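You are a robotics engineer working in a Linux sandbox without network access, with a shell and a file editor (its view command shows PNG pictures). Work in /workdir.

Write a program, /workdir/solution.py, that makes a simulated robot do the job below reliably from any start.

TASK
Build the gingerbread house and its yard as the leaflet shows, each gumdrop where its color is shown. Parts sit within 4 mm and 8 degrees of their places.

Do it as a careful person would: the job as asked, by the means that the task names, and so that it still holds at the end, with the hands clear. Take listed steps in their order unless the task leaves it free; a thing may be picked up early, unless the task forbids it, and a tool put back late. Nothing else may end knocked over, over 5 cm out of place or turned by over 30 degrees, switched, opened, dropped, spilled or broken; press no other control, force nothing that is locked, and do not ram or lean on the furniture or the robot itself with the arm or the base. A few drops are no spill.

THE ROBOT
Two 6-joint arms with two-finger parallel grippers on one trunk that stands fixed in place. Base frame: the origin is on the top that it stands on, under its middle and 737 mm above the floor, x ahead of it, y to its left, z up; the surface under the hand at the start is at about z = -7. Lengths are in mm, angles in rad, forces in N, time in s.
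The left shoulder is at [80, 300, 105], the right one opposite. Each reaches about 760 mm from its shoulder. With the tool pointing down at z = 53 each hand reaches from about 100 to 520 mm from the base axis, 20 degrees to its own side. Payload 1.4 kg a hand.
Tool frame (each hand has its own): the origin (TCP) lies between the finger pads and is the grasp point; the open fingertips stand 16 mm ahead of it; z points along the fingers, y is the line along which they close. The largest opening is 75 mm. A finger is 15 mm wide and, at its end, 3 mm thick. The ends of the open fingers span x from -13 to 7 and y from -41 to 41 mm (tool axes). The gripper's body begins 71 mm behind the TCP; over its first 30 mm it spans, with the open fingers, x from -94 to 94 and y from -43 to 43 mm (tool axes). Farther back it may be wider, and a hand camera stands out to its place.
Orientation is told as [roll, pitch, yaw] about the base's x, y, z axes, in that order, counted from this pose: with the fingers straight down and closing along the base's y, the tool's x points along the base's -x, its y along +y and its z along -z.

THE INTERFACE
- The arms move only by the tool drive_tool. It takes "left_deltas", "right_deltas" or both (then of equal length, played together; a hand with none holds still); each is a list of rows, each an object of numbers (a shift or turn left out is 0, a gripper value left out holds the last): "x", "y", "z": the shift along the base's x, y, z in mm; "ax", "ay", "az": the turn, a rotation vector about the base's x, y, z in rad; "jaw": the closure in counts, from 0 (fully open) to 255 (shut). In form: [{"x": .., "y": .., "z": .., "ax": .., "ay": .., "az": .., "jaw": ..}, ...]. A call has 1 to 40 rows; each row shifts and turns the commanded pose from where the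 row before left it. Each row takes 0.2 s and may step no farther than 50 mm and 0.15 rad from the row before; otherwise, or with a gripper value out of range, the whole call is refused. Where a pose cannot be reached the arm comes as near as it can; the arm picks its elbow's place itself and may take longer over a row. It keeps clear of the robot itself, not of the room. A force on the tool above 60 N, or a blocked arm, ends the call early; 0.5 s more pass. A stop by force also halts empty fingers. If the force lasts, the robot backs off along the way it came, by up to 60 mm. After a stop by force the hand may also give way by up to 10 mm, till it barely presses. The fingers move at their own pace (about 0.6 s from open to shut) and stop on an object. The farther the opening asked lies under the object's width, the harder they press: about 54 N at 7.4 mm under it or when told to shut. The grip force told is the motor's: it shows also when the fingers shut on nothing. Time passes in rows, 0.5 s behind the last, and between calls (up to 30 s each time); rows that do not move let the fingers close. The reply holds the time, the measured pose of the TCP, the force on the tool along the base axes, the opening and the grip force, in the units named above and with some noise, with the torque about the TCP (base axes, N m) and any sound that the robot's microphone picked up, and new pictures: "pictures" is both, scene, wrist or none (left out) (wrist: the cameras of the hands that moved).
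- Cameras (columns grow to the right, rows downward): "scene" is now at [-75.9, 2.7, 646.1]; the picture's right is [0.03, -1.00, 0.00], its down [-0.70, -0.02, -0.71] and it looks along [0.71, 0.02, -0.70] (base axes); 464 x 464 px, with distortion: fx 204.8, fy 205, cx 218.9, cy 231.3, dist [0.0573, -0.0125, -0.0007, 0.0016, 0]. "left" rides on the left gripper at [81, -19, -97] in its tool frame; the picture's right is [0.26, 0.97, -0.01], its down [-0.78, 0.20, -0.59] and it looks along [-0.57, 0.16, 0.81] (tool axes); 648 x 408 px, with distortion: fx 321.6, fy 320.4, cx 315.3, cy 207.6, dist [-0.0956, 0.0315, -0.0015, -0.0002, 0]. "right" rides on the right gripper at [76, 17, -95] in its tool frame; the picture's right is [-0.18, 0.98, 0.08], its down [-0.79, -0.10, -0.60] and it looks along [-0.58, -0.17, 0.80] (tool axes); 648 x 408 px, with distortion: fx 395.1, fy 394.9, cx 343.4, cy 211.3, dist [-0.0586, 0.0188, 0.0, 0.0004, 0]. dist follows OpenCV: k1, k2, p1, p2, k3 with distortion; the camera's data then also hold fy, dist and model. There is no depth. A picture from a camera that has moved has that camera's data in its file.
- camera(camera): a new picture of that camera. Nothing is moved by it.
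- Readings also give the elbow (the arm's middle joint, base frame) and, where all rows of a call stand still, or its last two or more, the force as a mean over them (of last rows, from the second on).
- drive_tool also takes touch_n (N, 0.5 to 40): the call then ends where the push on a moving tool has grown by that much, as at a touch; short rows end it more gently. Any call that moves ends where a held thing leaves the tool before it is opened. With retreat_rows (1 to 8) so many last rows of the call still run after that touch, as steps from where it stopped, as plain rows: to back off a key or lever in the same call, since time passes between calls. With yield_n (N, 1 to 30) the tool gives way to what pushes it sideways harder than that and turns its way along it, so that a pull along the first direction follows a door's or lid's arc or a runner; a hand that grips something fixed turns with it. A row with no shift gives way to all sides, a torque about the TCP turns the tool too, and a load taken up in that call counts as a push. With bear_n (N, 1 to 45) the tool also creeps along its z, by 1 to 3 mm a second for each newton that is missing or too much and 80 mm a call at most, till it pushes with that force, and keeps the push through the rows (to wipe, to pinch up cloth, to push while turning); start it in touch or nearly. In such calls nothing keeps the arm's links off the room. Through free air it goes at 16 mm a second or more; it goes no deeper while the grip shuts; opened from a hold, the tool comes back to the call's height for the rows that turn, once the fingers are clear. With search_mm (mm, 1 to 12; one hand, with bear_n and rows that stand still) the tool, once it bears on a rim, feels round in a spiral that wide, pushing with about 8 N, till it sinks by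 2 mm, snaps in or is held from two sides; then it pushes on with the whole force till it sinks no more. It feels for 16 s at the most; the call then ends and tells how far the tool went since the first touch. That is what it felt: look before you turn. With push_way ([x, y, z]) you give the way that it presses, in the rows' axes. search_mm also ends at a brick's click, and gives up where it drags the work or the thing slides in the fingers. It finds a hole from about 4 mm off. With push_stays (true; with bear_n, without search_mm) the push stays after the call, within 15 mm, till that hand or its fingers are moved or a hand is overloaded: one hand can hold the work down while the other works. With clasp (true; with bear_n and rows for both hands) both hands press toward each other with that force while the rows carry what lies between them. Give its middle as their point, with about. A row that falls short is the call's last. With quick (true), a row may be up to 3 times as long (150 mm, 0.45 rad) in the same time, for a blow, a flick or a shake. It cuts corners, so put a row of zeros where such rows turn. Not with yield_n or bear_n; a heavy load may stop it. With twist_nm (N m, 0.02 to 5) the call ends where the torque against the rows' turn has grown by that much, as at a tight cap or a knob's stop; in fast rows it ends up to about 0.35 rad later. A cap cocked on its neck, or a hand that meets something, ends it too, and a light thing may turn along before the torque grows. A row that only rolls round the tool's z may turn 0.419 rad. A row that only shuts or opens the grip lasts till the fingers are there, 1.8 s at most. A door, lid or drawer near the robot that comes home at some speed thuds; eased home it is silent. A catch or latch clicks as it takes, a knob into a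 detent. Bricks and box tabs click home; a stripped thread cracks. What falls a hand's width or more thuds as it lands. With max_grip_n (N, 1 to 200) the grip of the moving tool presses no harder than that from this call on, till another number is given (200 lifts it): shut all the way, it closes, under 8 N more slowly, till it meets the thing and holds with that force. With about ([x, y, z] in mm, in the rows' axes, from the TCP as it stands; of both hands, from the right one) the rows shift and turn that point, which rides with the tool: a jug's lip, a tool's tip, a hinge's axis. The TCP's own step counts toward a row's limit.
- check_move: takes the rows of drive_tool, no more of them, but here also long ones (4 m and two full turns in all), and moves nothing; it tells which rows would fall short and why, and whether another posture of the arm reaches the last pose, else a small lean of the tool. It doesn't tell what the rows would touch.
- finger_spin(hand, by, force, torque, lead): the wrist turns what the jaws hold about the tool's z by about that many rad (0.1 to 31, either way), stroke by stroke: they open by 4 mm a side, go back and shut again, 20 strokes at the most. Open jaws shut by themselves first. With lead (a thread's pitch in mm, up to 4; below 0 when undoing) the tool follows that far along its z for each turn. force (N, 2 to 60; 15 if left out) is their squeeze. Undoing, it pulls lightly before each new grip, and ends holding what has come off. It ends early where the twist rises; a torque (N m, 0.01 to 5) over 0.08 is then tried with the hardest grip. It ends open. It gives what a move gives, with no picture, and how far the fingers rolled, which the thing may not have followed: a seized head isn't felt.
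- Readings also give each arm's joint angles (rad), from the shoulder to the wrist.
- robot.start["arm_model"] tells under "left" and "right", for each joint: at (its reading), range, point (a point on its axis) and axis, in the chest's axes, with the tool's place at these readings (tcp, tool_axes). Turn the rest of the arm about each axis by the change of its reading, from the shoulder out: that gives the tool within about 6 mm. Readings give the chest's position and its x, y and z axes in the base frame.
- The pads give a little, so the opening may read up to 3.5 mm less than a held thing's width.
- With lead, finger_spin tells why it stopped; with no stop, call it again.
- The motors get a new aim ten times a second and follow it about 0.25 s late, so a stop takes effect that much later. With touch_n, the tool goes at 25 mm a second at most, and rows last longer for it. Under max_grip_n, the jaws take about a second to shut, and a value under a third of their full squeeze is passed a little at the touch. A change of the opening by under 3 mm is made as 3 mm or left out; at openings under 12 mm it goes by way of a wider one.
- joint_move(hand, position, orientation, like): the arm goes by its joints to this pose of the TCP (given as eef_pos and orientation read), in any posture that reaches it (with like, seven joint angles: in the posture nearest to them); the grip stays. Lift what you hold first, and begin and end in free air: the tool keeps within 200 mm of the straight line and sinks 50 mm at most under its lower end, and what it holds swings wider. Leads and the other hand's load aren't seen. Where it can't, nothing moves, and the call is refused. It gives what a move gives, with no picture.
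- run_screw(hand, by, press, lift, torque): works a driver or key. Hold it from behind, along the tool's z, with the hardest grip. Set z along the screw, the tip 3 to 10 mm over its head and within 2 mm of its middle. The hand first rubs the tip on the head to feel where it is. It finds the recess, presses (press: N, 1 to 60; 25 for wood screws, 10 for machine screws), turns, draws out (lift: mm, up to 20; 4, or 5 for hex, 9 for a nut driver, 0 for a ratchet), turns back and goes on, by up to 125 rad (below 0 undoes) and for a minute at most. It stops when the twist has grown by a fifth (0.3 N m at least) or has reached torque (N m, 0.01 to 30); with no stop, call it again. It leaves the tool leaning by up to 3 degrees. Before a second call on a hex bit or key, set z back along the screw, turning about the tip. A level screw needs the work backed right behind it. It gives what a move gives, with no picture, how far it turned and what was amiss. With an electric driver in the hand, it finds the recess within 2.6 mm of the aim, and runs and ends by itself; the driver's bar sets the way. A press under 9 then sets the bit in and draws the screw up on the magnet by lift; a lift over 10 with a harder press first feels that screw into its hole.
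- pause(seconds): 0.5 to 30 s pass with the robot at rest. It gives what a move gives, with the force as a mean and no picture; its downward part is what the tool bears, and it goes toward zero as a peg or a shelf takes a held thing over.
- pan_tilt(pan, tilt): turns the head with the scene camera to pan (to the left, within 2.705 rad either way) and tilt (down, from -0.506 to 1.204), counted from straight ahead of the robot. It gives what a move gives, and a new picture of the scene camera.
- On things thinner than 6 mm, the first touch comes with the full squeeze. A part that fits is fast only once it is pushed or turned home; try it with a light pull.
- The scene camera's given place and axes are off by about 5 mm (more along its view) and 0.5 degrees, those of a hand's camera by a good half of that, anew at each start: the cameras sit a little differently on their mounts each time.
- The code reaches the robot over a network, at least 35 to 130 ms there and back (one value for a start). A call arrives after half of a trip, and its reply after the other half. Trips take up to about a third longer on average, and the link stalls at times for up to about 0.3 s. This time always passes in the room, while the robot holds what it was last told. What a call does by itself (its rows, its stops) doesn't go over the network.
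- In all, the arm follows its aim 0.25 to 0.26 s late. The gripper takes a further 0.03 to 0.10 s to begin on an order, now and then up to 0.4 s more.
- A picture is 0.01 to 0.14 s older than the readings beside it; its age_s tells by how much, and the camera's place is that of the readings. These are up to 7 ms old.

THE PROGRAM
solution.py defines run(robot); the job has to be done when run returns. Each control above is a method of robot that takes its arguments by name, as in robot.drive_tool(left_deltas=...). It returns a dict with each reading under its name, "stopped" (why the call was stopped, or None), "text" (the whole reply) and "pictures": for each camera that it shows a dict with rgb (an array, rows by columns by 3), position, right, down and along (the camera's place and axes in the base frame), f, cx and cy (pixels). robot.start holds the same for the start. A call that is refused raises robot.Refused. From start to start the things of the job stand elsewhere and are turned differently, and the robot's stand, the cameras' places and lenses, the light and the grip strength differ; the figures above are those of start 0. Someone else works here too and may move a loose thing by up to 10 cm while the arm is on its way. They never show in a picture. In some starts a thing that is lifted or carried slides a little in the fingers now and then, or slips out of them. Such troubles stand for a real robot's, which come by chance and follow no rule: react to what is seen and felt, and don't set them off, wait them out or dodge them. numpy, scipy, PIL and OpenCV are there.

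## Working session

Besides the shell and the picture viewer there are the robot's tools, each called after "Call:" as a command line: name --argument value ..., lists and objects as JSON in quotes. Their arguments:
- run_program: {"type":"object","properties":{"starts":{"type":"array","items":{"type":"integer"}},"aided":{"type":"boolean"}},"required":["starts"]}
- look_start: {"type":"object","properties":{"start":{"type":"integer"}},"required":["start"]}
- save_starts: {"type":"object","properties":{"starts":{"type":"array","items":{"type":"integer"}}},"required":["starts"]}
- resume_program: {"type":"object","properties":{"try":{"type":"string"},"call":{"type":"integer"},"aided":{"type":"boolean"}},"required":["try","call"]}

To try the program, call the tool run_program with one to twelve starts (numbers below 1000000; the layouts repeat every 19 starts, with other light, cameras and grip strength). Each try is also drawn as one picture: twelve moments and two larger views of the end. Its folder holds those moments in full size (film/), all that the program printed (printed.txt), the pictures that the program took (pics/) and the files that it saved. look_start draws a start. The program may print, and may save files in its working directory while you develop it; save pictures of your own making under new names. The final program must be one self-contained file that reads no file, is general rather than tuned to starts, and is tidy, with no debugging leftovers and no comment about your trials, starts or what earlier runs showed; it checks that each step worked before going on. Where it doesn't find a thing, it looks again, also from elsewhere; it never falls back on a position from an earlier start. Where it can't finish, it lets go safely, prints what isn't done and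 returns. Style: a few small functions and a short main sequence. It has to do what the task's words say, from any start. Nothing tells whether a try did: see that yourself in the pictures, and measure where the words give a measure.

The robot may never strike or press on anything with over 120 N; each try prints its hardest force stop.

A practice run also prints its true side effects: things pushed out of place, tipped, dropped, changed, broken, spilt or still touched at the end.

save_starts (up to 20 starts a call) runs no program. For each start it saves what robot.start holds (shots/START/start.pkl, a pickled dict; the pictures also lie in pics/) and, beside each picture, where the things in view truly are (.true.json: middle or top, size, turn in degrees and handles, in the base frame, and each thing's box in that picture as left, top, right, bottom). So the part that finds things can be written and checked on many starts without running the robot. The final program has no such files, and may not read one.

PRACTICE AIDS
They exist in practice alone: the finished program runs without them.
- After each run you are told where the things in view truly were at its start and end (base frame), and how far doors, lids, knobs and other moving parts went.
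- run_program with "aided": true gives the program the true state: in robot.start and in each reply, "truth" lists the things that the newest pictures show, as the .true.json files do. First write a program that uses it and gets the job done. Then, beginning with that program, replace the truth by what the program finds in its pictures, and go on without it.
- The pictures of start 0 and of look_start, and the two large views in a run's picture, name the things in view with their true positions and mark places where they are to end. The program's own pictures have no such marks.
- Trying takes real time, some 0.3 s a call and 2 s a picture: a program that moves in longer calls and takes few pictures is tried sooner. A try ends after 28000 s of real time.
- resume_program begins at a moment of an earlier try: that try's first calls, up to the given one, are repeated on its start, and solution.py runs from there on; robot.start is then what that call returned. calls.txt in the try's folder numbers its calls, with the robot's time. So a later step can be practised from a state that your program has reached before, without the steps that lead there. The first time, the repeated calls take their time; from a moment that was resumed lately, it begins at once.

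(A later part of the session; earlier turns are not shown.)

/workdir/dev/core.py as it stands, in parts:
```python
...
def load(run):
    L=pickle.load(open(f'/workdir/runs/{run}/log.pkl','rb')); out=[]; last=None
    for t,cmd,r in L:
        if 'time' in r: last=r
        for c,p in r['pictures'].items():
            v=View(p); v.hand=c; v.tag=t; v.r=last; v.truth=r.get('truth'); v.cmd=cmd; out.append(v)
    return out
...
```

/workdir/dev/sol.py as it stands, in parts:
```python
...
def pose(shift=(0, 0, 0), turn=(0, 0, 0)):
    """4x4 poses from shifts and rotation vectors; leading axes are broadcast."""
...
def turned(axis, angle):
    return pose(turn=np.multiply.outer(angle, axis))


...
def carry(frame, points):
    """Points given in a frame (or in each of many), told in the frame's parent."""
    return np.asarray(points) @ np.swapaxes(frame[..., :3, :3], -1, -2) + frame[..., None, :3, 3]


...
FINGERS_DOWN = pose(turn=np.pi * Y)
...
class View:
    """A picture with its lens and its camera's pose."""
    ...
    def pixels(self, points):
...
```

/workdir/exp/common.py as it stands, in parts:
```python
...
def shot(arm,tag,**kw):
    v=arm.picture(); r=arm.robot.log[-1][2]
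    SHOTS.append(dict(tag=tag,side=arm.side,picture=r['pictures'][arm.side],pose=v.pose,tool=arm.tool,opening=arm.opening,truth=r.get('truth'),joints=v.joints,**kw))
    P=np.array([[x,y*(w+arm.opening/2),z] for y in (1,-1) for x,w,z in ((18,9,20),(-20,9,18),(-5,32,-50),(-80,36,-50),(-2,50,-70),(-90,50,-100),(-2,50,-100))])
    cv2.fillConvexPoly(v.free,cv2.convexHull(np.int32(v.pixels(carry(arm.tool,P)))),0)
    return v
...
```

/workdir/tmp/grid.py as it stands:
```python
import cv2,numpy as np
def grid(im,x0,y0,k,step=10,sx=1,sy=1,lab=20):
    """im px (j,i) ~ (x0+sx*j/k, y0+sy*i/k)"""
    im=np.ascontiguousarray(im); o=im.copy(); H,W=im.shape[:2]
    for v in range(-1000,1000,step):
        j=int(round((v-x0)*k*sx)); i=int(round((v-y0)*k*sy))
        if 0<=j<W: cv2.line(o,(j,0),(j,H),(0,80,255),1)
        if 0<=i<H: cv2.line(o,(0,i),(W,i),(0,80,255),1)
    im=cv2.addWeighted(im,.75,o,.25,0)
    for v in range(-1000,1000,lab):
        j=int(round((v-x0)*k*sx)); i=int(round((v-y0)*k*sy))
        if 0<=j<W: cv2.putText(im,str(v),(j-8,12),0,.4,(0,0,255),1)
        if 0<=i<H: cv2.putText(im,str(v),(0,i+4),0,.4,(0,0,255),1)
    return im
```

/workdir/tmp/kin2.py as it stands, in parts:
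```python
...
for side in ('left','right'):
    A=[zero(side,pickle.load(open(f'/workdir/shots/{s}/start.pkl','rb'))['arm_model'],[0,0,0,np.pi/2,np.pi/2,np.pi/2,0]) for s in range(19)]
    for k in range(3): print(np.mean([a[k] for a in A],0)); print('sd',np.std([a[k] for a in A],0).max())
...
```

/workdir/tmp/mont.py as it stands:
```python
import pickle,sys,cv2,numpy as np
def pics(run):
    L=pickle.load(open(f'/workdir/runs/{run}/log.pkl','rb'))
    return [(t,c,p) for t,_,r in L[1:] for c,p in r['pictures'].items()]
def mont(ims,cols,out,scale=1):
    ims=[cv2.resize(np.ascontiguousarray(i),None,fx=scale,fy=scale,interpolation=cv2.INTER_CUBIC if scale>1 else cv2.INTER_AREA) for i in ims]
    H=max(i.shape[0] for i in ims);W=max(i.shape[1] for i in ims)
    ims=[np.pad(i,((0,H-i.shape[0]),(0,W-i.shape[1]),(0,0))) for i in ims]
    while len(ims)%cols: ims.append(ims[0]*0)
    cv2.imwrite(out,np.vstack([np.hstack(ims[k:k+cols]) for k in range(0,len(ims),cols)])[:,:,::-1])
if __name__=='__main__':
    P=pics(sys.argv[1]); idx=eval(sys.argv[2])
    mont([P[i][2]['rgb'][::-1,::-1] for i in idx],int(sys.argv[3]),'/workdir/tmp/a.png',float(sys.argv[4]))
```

```bash
cd /workdir && cat > tmp/v009.py <<'E'
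import sys; sys.path.insert(0,'/workdir/tmp')
from mont import *
S,A=pickle.load(open('/workdir/runs/009_start22/shots.pkl','rb'))
print([(i,s['tag'],s['side'][0]) for i,s in enumerate(S)])
mont([s['picture']['rgb'][::-1,::-1] for s in S if s['tag']=='finger'],4,'/workdir/tmp/a.png',.7)
mont([s['picture']['rgb'][::-1,::-1] for s in S if s['tag'] in('roof','ridge')],4,'/workdir/tmp/b.png',.7)
mont([s['picture']['rgb'][::-1,::-1] for s in S if s['tag'] in('wall','tree','fence','gable')],3,'/workdir/tmp/c.png',.8)
mont([s['picture']['rgb'][::-1,::-1] for s in S if s['tag'][:2] in('pr','at','gr','he')],4,'/workdir/tmp/d.png',.6)
E
python3 tmp/v009.py; cat runs/009_start22/printed.txt | head -50; ls runs/009_start22
```

```text
[(0, 'cake', 'l'), (1, 'cake', 'l'), (2, 'cake', 'l'), (3, 'cake', 'l'), (4, 'cake', 'l'), (5, 'cake', 'l'), (6, 'cake', 'l'), (7, 'cake', 'r'), (8, 'cake', 'r'), (9, 'cake', 'r'), (10, 'cake', 'r'), (11, 'cake', 'r'), (12, 'cake', 'r'), (13, 'cake', 'r'), (14, 'cake', 'r'), (15, 'finger', 'r'), (16, 'finger', 'r'), (17, 'finger', 'r'), (18, 'finger', 'r'), (19, 'finger', 'r'), (20, 'finger', 'r'), (21, 'finger', 'r'), (22, 'preroof', 'r'), (23, 'atroof', 'r'), (24, 'griproof', 'r'), (25, 'heldroof', 'r'), (26, 'roof', 'l'), (27, 'roof', 'l'), (28, 'roof', 'l'), (29, 'roof', 'l'), (30, 'roof', 'l'), (31, 'roof', 'l'), (32, 'preridge', 'r'), (33, 'atridge', 'r'), (34, 'gripridge', 'r'), (35, 'heldridge', 'r'), (36, 'ridge', 'l'), (37, 'ridge', 'l'), (38, 'ridge', 'l'), (39, 'ridge', 'l'), (40, 'ridge', 'l'), (41, 'ridge', 'l'), (42, 'prewall', 'l'), (43, 'atwall', 'l'), (44, 'gripwall', 'l'), (45, 'heldwall', 'l'), (46, 'wall', 'r'), (47, 'wall', 'r'), (48, 'wall', 'r'), (49, 'pretree', 'l'), (50, 'attree', 'l'), (51, 'griptree', 'l'), (52, 'heldtree',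 'l'), (53, 'tree', 'r'), (54, 'tree', 'r'), (55, 'tree', 'r'), (56, 'prefence', 'l'), (57, 'atfence', 'l'), (58, 'gripfence', 'l'), (59, 'heldfence', 'l'), (60, 'fence', 'r'), (61, 'fence', 'r'), (62, 'fence', 'r'), (63, 'pregable', 'l'), (64, 'atgable', 'l'), (65, 'gripgable', 'l'), (66, 'heldgable', 'l'), (67, 'gable', 'r'), (68, 'gable', 'r'), (69, 'gable', 'r')]
skip 5 -1.4215234136621073 [-56.47  25.83 137.41]
left [0.48 0.49 0.6  0.56 0.53 0.57 0.5 ] [0.48 0.19 0.39 0.27 0.33 0.38 0.36] [-0.18  0.73  0.12] [ 0.01  0.    0.   -0.06 -0.01  0.06] 1.018982649747112
right [0.64 0.6  0.67 0.66 0.67 0.69 0.63 0.66] [0.14 0.28 0.18 0.28 0.15 0.28 0.17 0.41] [ 0.81 -0.79  0.64] [ 0.01  0.    0.01  0.03 -0.02 -0.01] 1.0330331730138544
unreach -0.3 -0.5 1.7
unreach -0.3 -0.5 1.7
roof 0.4130140827373694
  [-1.19  0.11 -1.96] [-1.  1.  2.]  [-0.33  0.14 -1.18] [-1. -0. -1.]  [-0.37  0.07 -0.77] [-1.  1. -0.]  [-0.26  0.17 -0.73] [-1.  5. -1.]  [-0.26  0.24 -0.65] [ 3.  4. -0.]  [-0.15  0.19 -0.73] [ 2.  5. -0.]
18.5 15.6
unreach 0 -1.2 -1.5
ridge 0.4203666592427543
  [-0.07 -0.15 -2.37] [ 5.  7. -4.]  [-0.05 -0.15 -2.27] [ 5.  7. -3.]  [-0.18 -0.09 -2.17] [-3.  2. -1.]  [-0.19  0.01 -2.07] [-3.  2. -1.]  [-0.45  0.57 -2.2 ] [1. 2. 9.]  [-0.27  0.24 -2.  ] [-1.  1.  2.]
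21.4 15.3
unreach 0 -1.2 -1.5
wall 0.20240710994087924
  [ 0.52  2.21 -1.05] [-2.  4.  6.]  [ 0.06  1.03 -0.37] [-2.  5.  6.]  [-0.51  0.02  0.53] [ 2. -4. -3.]  [-0.55 -0.87  0.9 ] [ 1. -0. -2.]  [-0.48 -0.91  0.9 ] [ 1. -0. -2.]  [ 0.04 -0.8   0.71] [ 1. -0. -1.]
5.3 23.8
tree 0.20240279302611894
  [ 1.38  1.32 -2.48] [-2.  8.  4.]  [ 1.09  1.33 -0.14] [2. 1. 5.]  [0.82 0.34 0.5 ] [ 1. -3.  3.]  [0.52 0.4  0.5 ] [ 1. -3.  3.]  [-0.72  0.62  0.65] [ 2. -0.  3.]  [-0.35  0.02  0.35] [ 1.  1. -0.]
5.1 23.5
fence 0.2566897781882611
  [ 0.52  2.95 -3.76] [1. 7. 9.]  [ 0.27  0.61 -0.73] [1. 9. 9.]  [1.07 0.16 0.29] [-2.  2.  3.]  [0.14 0.22 0.48] [-1. -5. -1.]  [-0.07  0.25  0.48] [-1. -5. -1.]  [0.41 0.1  1.25] [ 4. -5.  2.]
5.3 21.2
gable 0.08585979764429709
  [-2.81  0.87 -1.77] [ 6.  9. -4.]  [-0.37 -0.05  1.89] [ 1. -5. -7.]  [-0.65 -0.05  1.77] [ 2. -1. -1.]  [-0.43 -0.11  1.07] [ 2. -1. -1.]  [-0.43 -0.11  1.07] [ 2. -1. -1.]  [-0.43 -0.11  1.07] [ 2. -1. -1.]
5.3 22.9
calls.txt
film
film.png
pics
printed.txt
shots.pkl
solution.py
```

View /workdir/tmp/a.png

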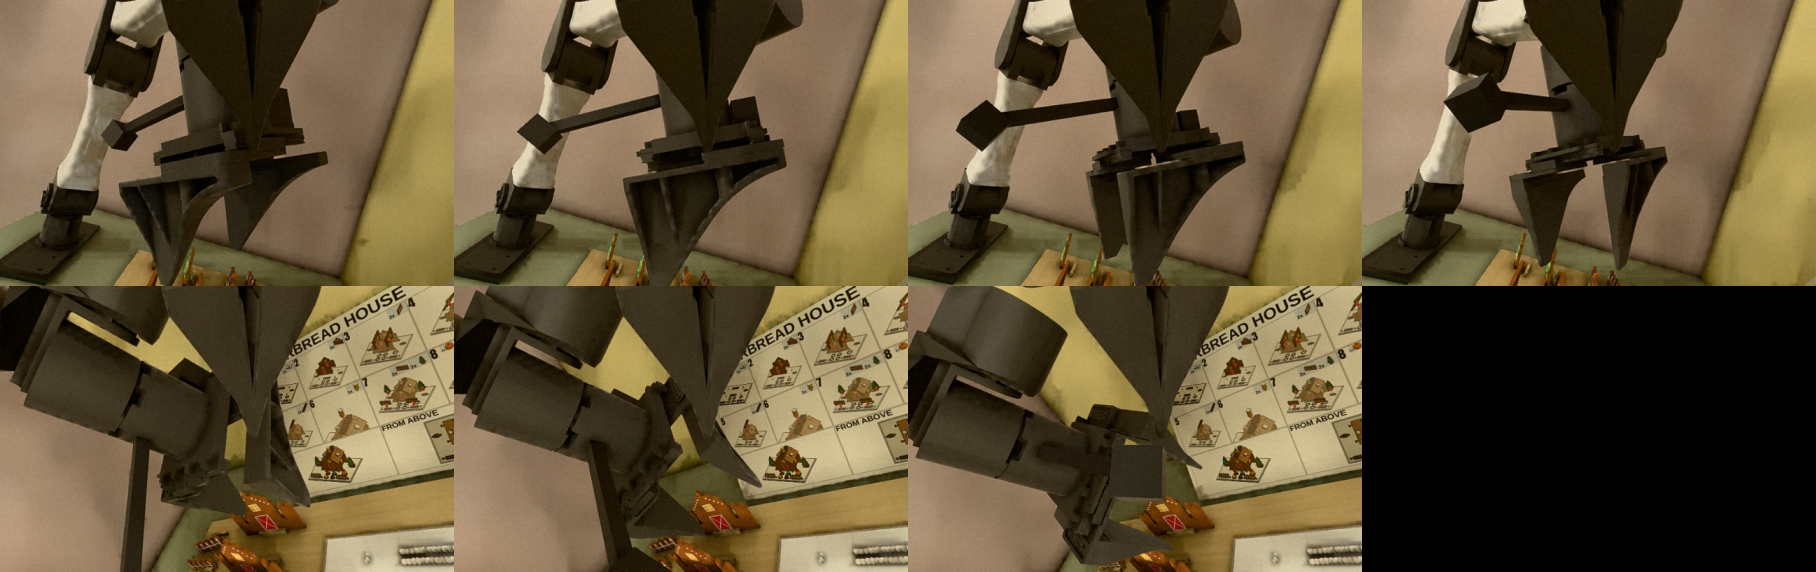

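View /workdir/tmp/b.png

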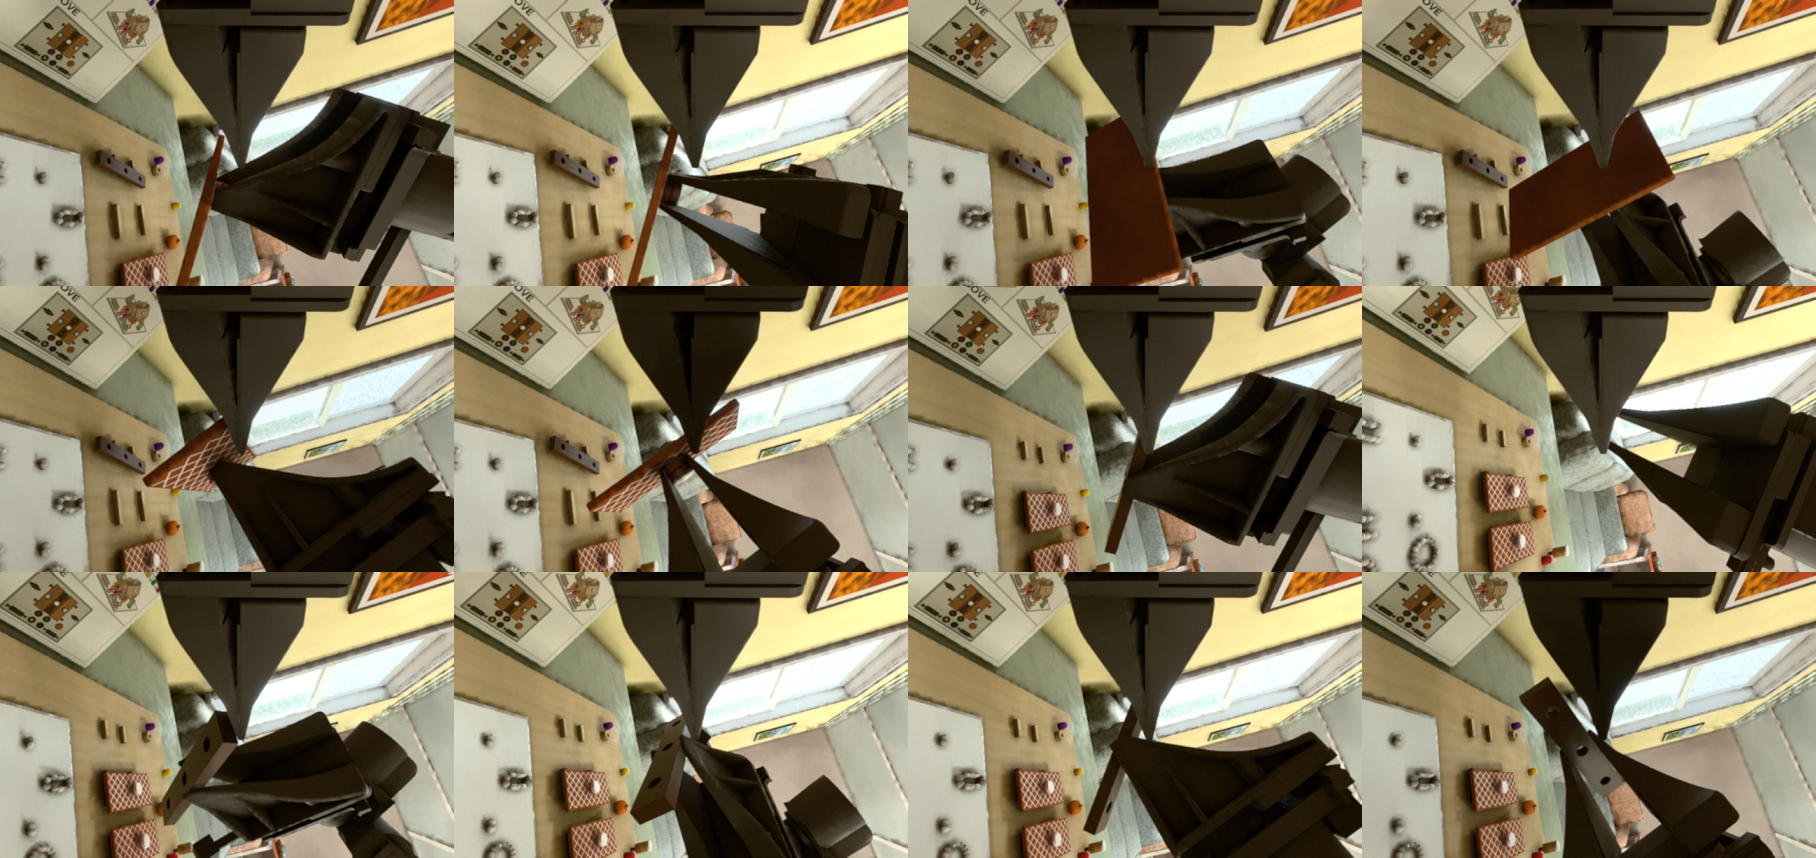

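View /workdir/tmp/c.png

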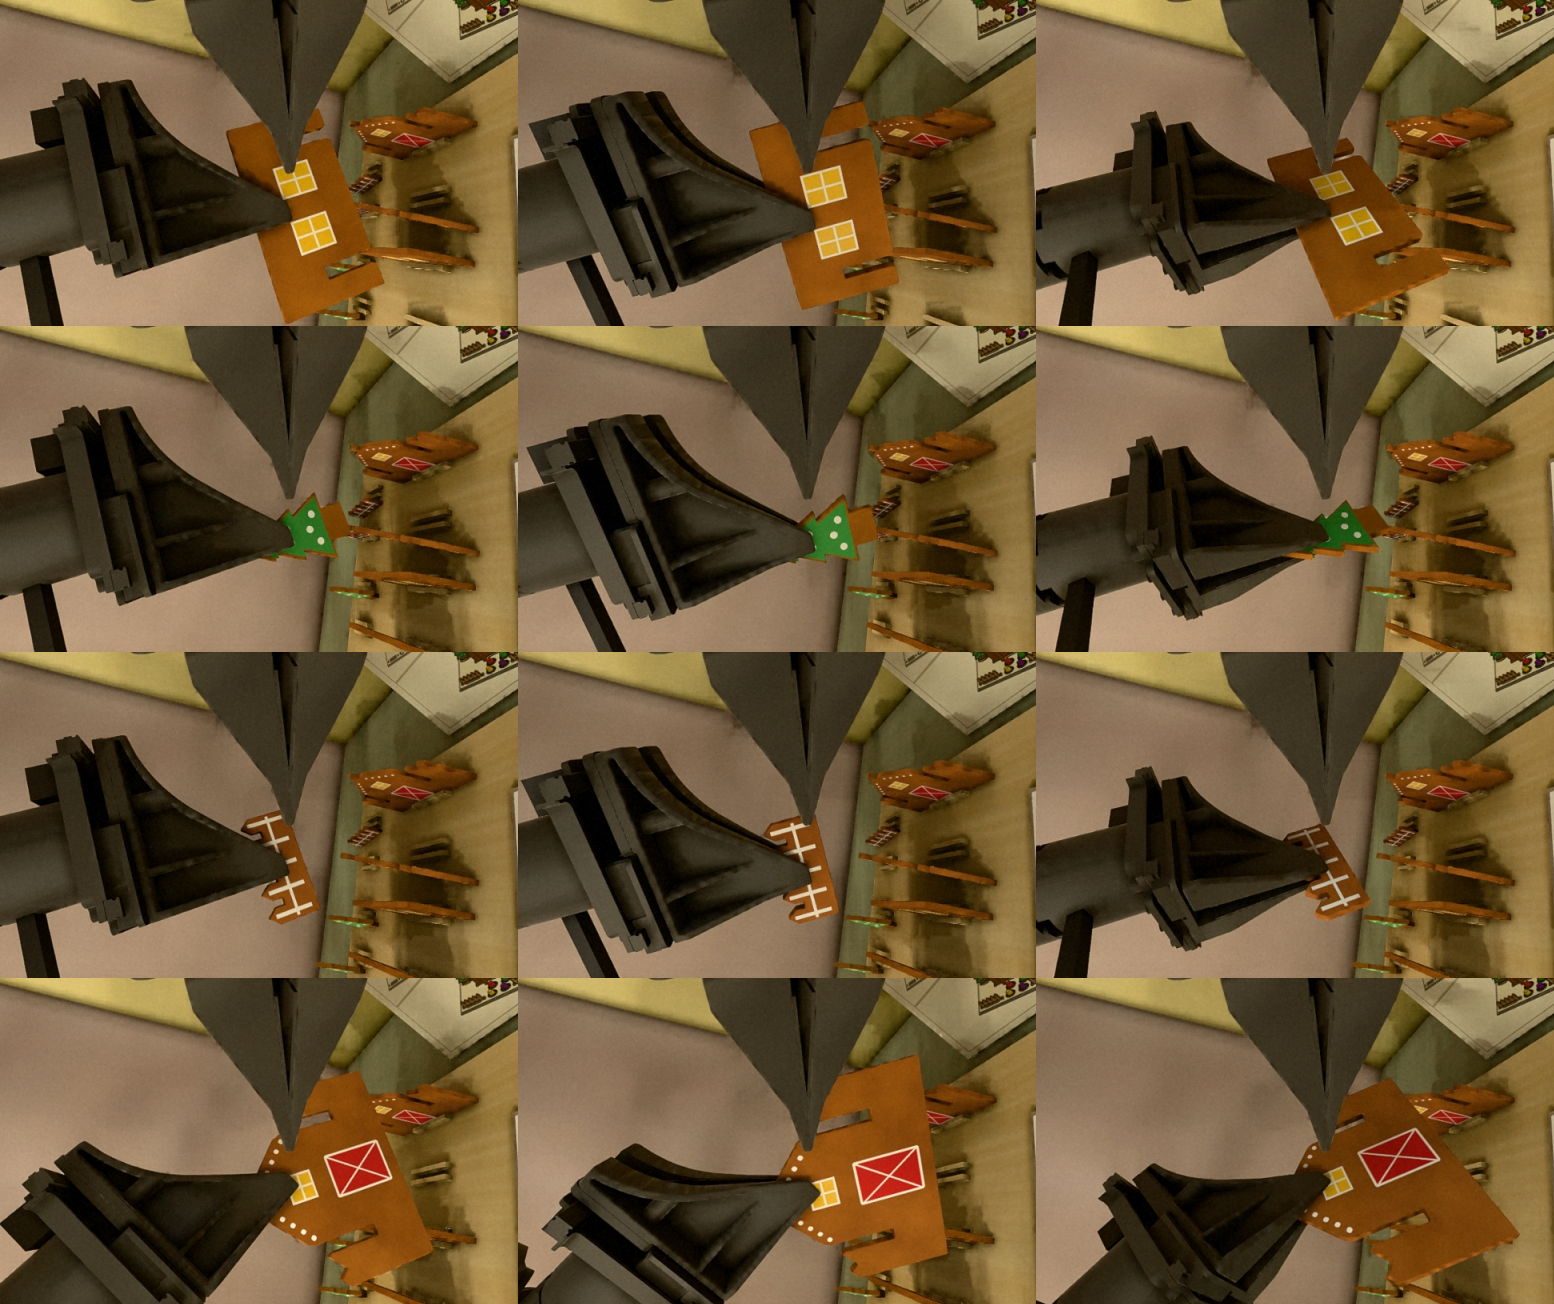

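View /workdir/tmp/d.png

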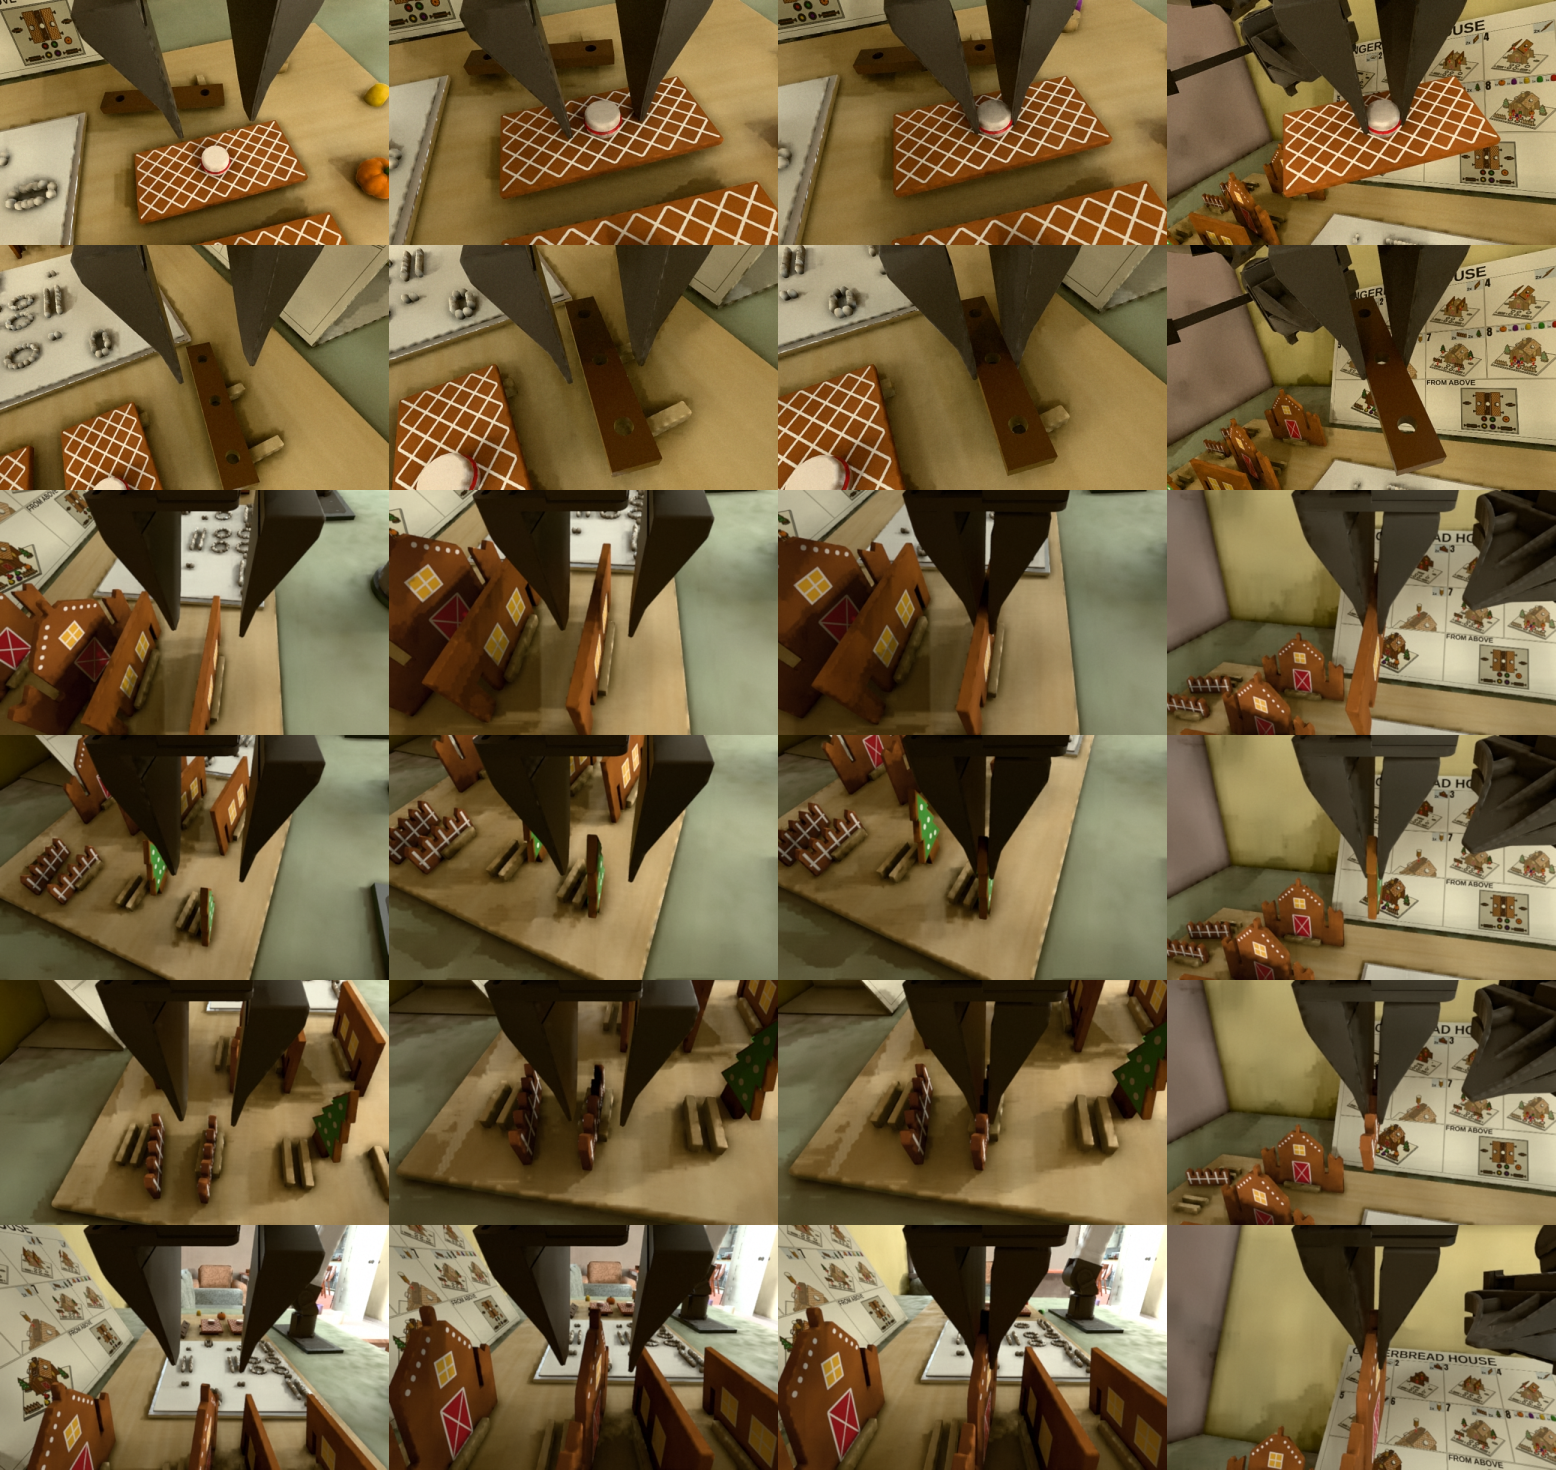

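```bash
cd /workdir && cat > tmp/rect.py <<'E'
import sys; sys.path[:0]=['/workdir/tmp','/workdir/dev']
from mont import *
from sol import *
from grid import grid as G
S,A=pickle.load(open('/workdir/runs/009_start22/shots.pkl','rb'))
def V(i):
    v=View(S[i]['picture']); v.pose=S[i]['pose']; return v
def rect(v,F,x0,x1,z0,z1,k,y=0,s=1,step=10,lab=20):
    """plane x-z of frame F, z up"""
    xs=np.arange(x0,x1,1/k); zs=np.arange(z1,z0,-1/k)
    P=np.stack(np.broadcast_arrays(xs[None,:],y,zs[:,None]),-1)*s
    px=v.pixels(carry(F,P.reshape(-1,3))).reshape(P.shape[:2]+(2,))
    im=cv2.remap(v.rgb,np.float32(px),None,cv2.INTER_CUBIC)
    im=np.uint8(255*(im/255)**.7)
    return G(im,x0,z1,k,step,1,-1,lab)
if __name__=='__main__':
    ims=[]
    for i in (46,47,53,54):
        F=S[i]['other'][6]@FINGERS_DOWN
        ims.append(rect(V(i),F,-70,110,-70,100,5,-3))
    mont(ims,2,'/workdir/tmp/a.png')
E
python3 tmp/rect.py
```

```text
(no output)
```

View /workdir/tmp/a.png

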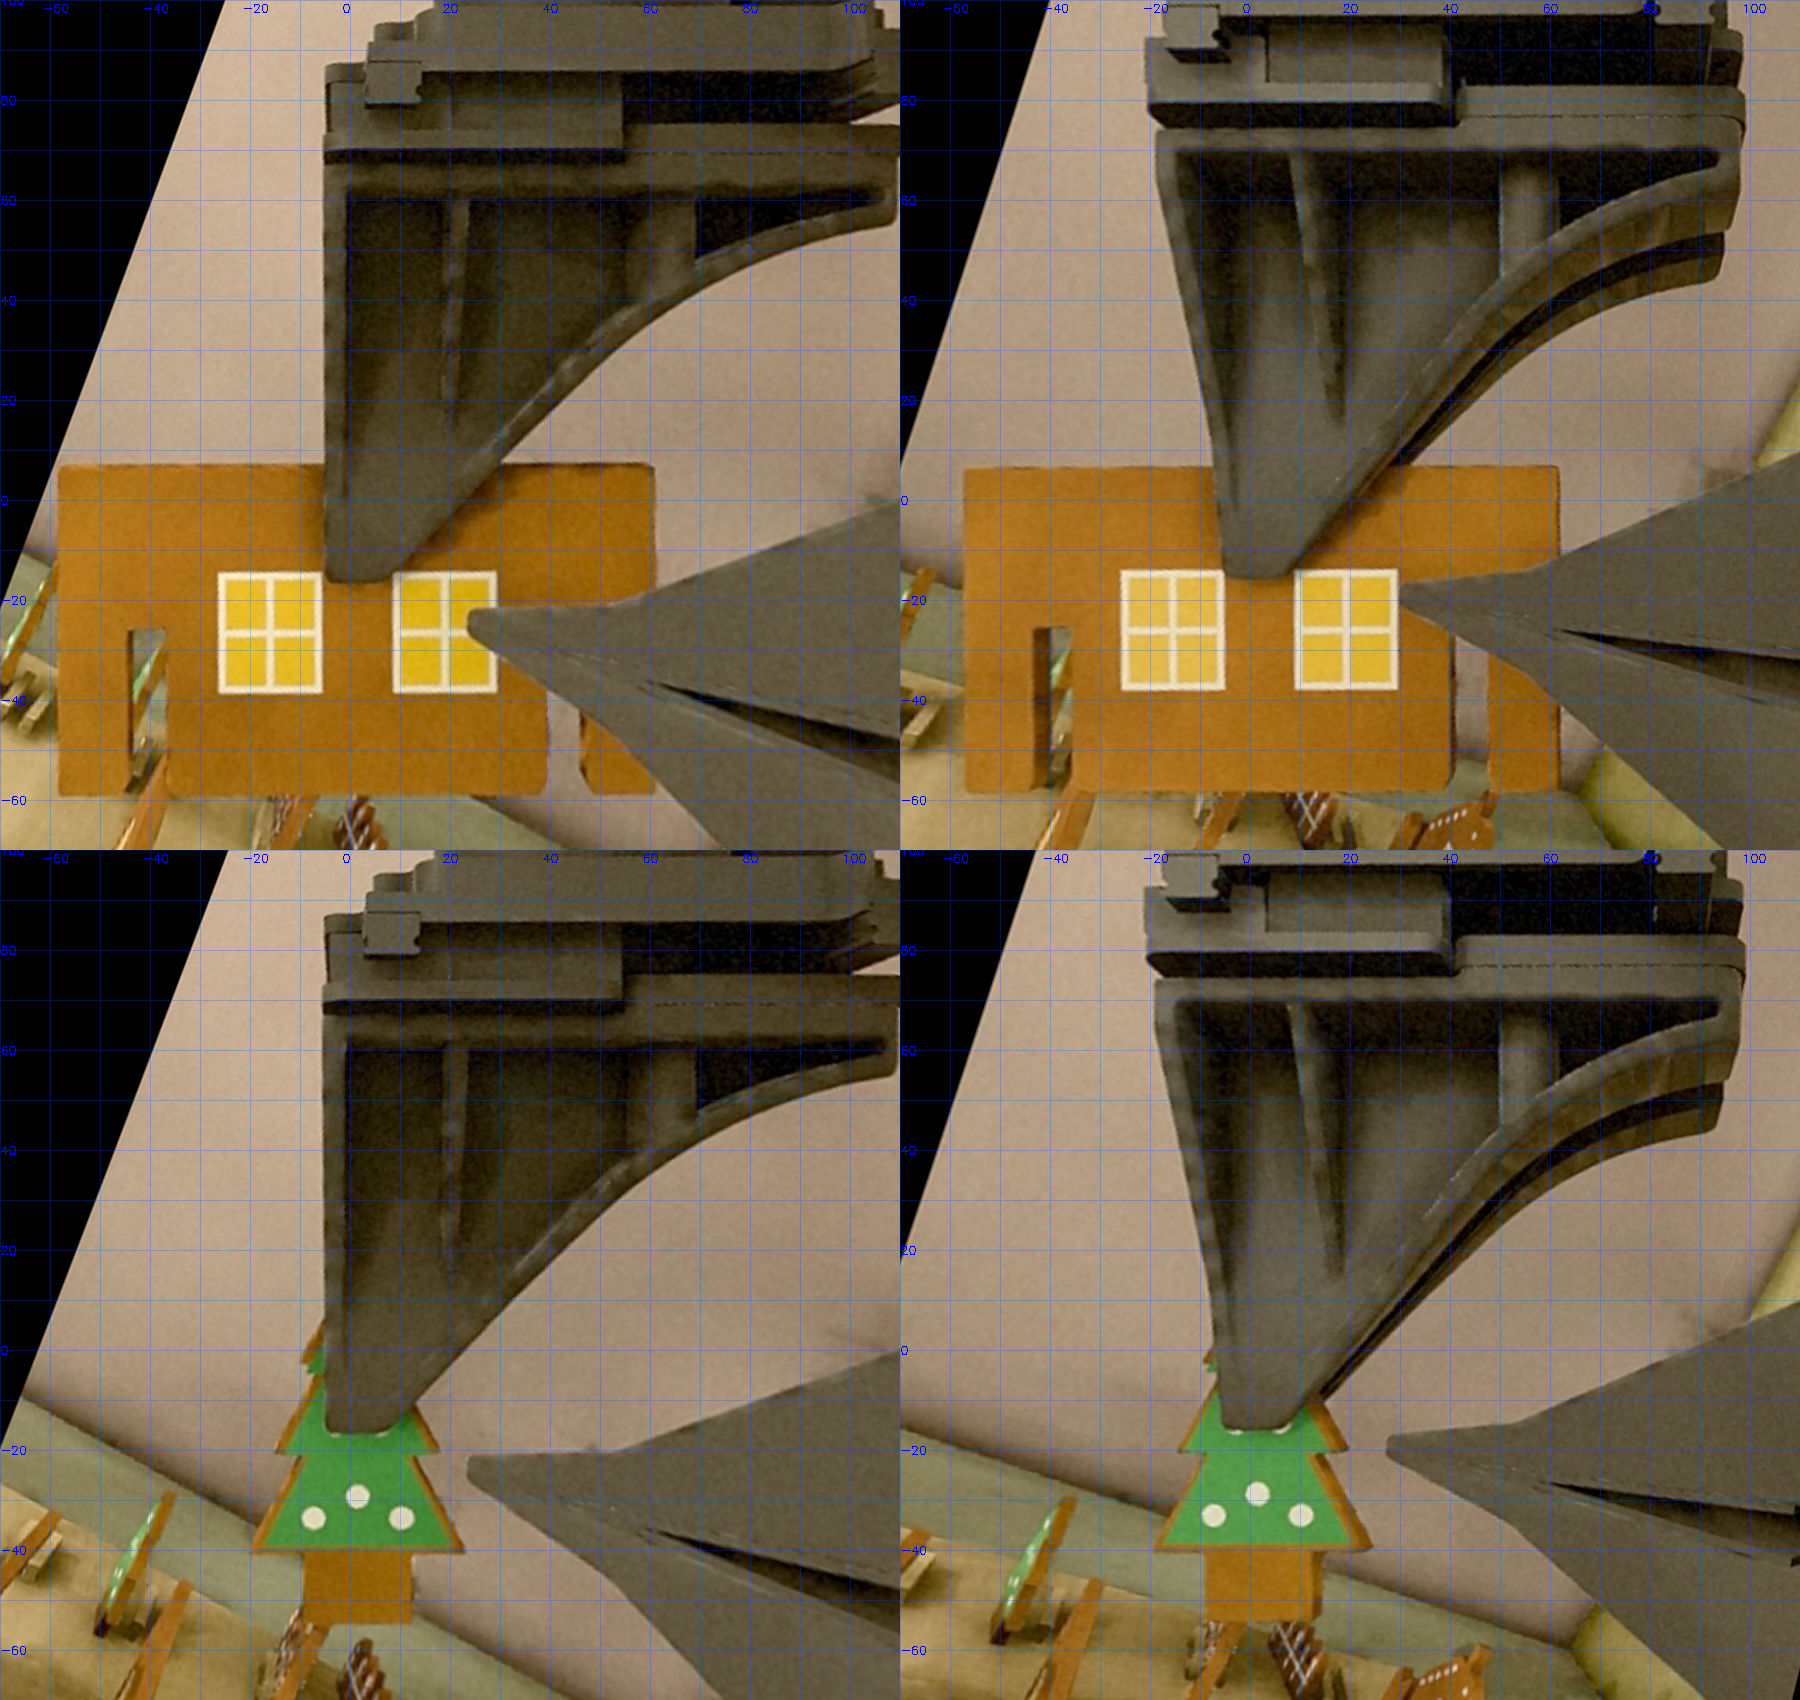

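```bash
cd /workdir && cat > tmp/r2.py <<'E'
from rect import *
ims=[]
s=1.03
for i in (67,68):
    F=S[i]['other'][6]@FINGERS_DOWN@turned(Y,.5)@pose((1,0,-99.5))
    ims.append(rect(V(i),F,-70,70,-5,110,6,-3,s,5,10))
for i in (60,61):
    F=S[i]['other'][6]@FINGERS_DOWN@pose((1,0,-28))
    ims.append(rect(V(i),F,-40,40,-5,35,10,-3,s,5,10))
im=np.vstack([np.hstack(ims[:2])[:,:1600],np.hstack(ims[2:])]); cv2.imwrite('/workdir/tmp/a.png',im[:,:,::-1])
E
cd tmp; python3 r2.py
```

```text
(no output)
```

View /workdir/tmp/a.png

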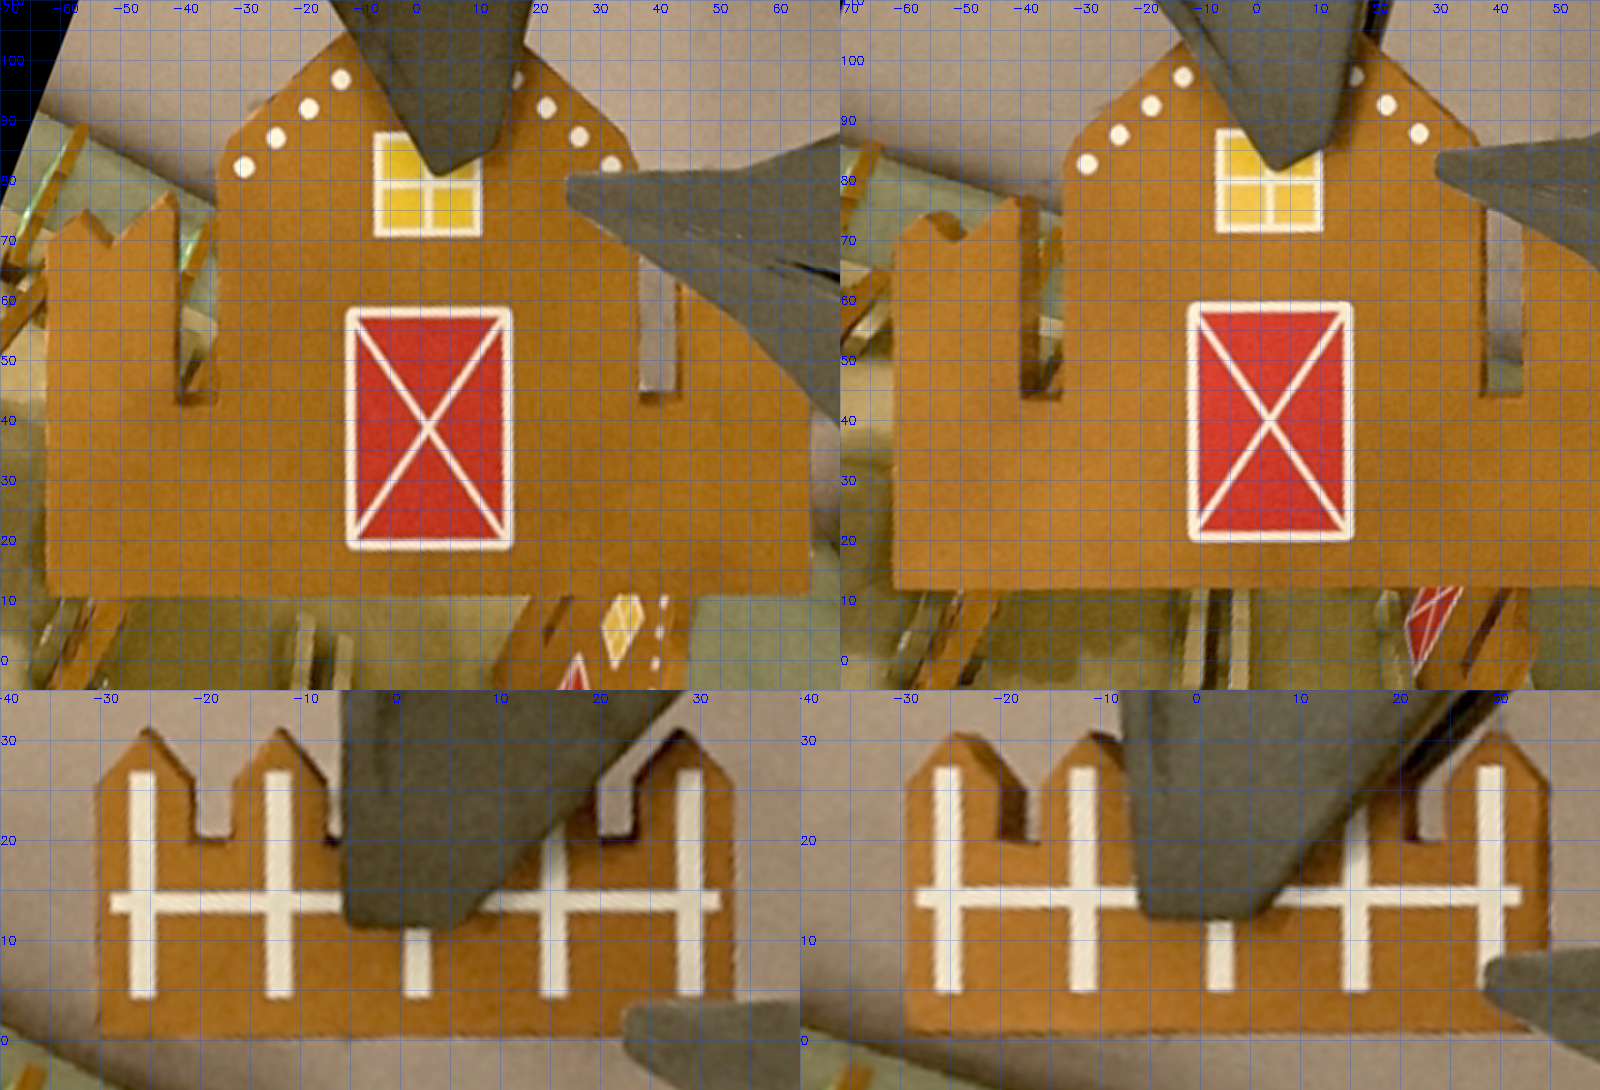

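```bash
cd /workdir && cat > tmp/r3.py <<'E'
from rect import *
ims=[]
for s in range(0,20):
    st=pickle.load(open(f'/workdir/shots/{s}/start.pkl','rb'))
    v=View(st['pictures']['scene'])
    xs=np.arange(800,0,-3.); ys=np.arange(750,-650,-3.)
    P=np.stack(np.broadcast_arrays(xs[:,None],ys[None,:],0.),-1)
    im=cv2.remap(v.rgb,np.float32(v.pixels(P.reshape(-1,3)).reshape(P.shape[:2]+(2,))),None,cv2.INTER_CUBIC)
    for y in (500,600,700): cv2.line(im,(int((750-y)/3),0),(int((750-y)/3),30),(0,0,255),1)
    cv2.putText(im,str(s),(400,20),0,.6,(0,0,255),2)
    ims.append(im)
mont(ims,4,'/workdir/tmp/a.png')
E
cd tmp; python3 r3.py
```

```text
(no output)
```

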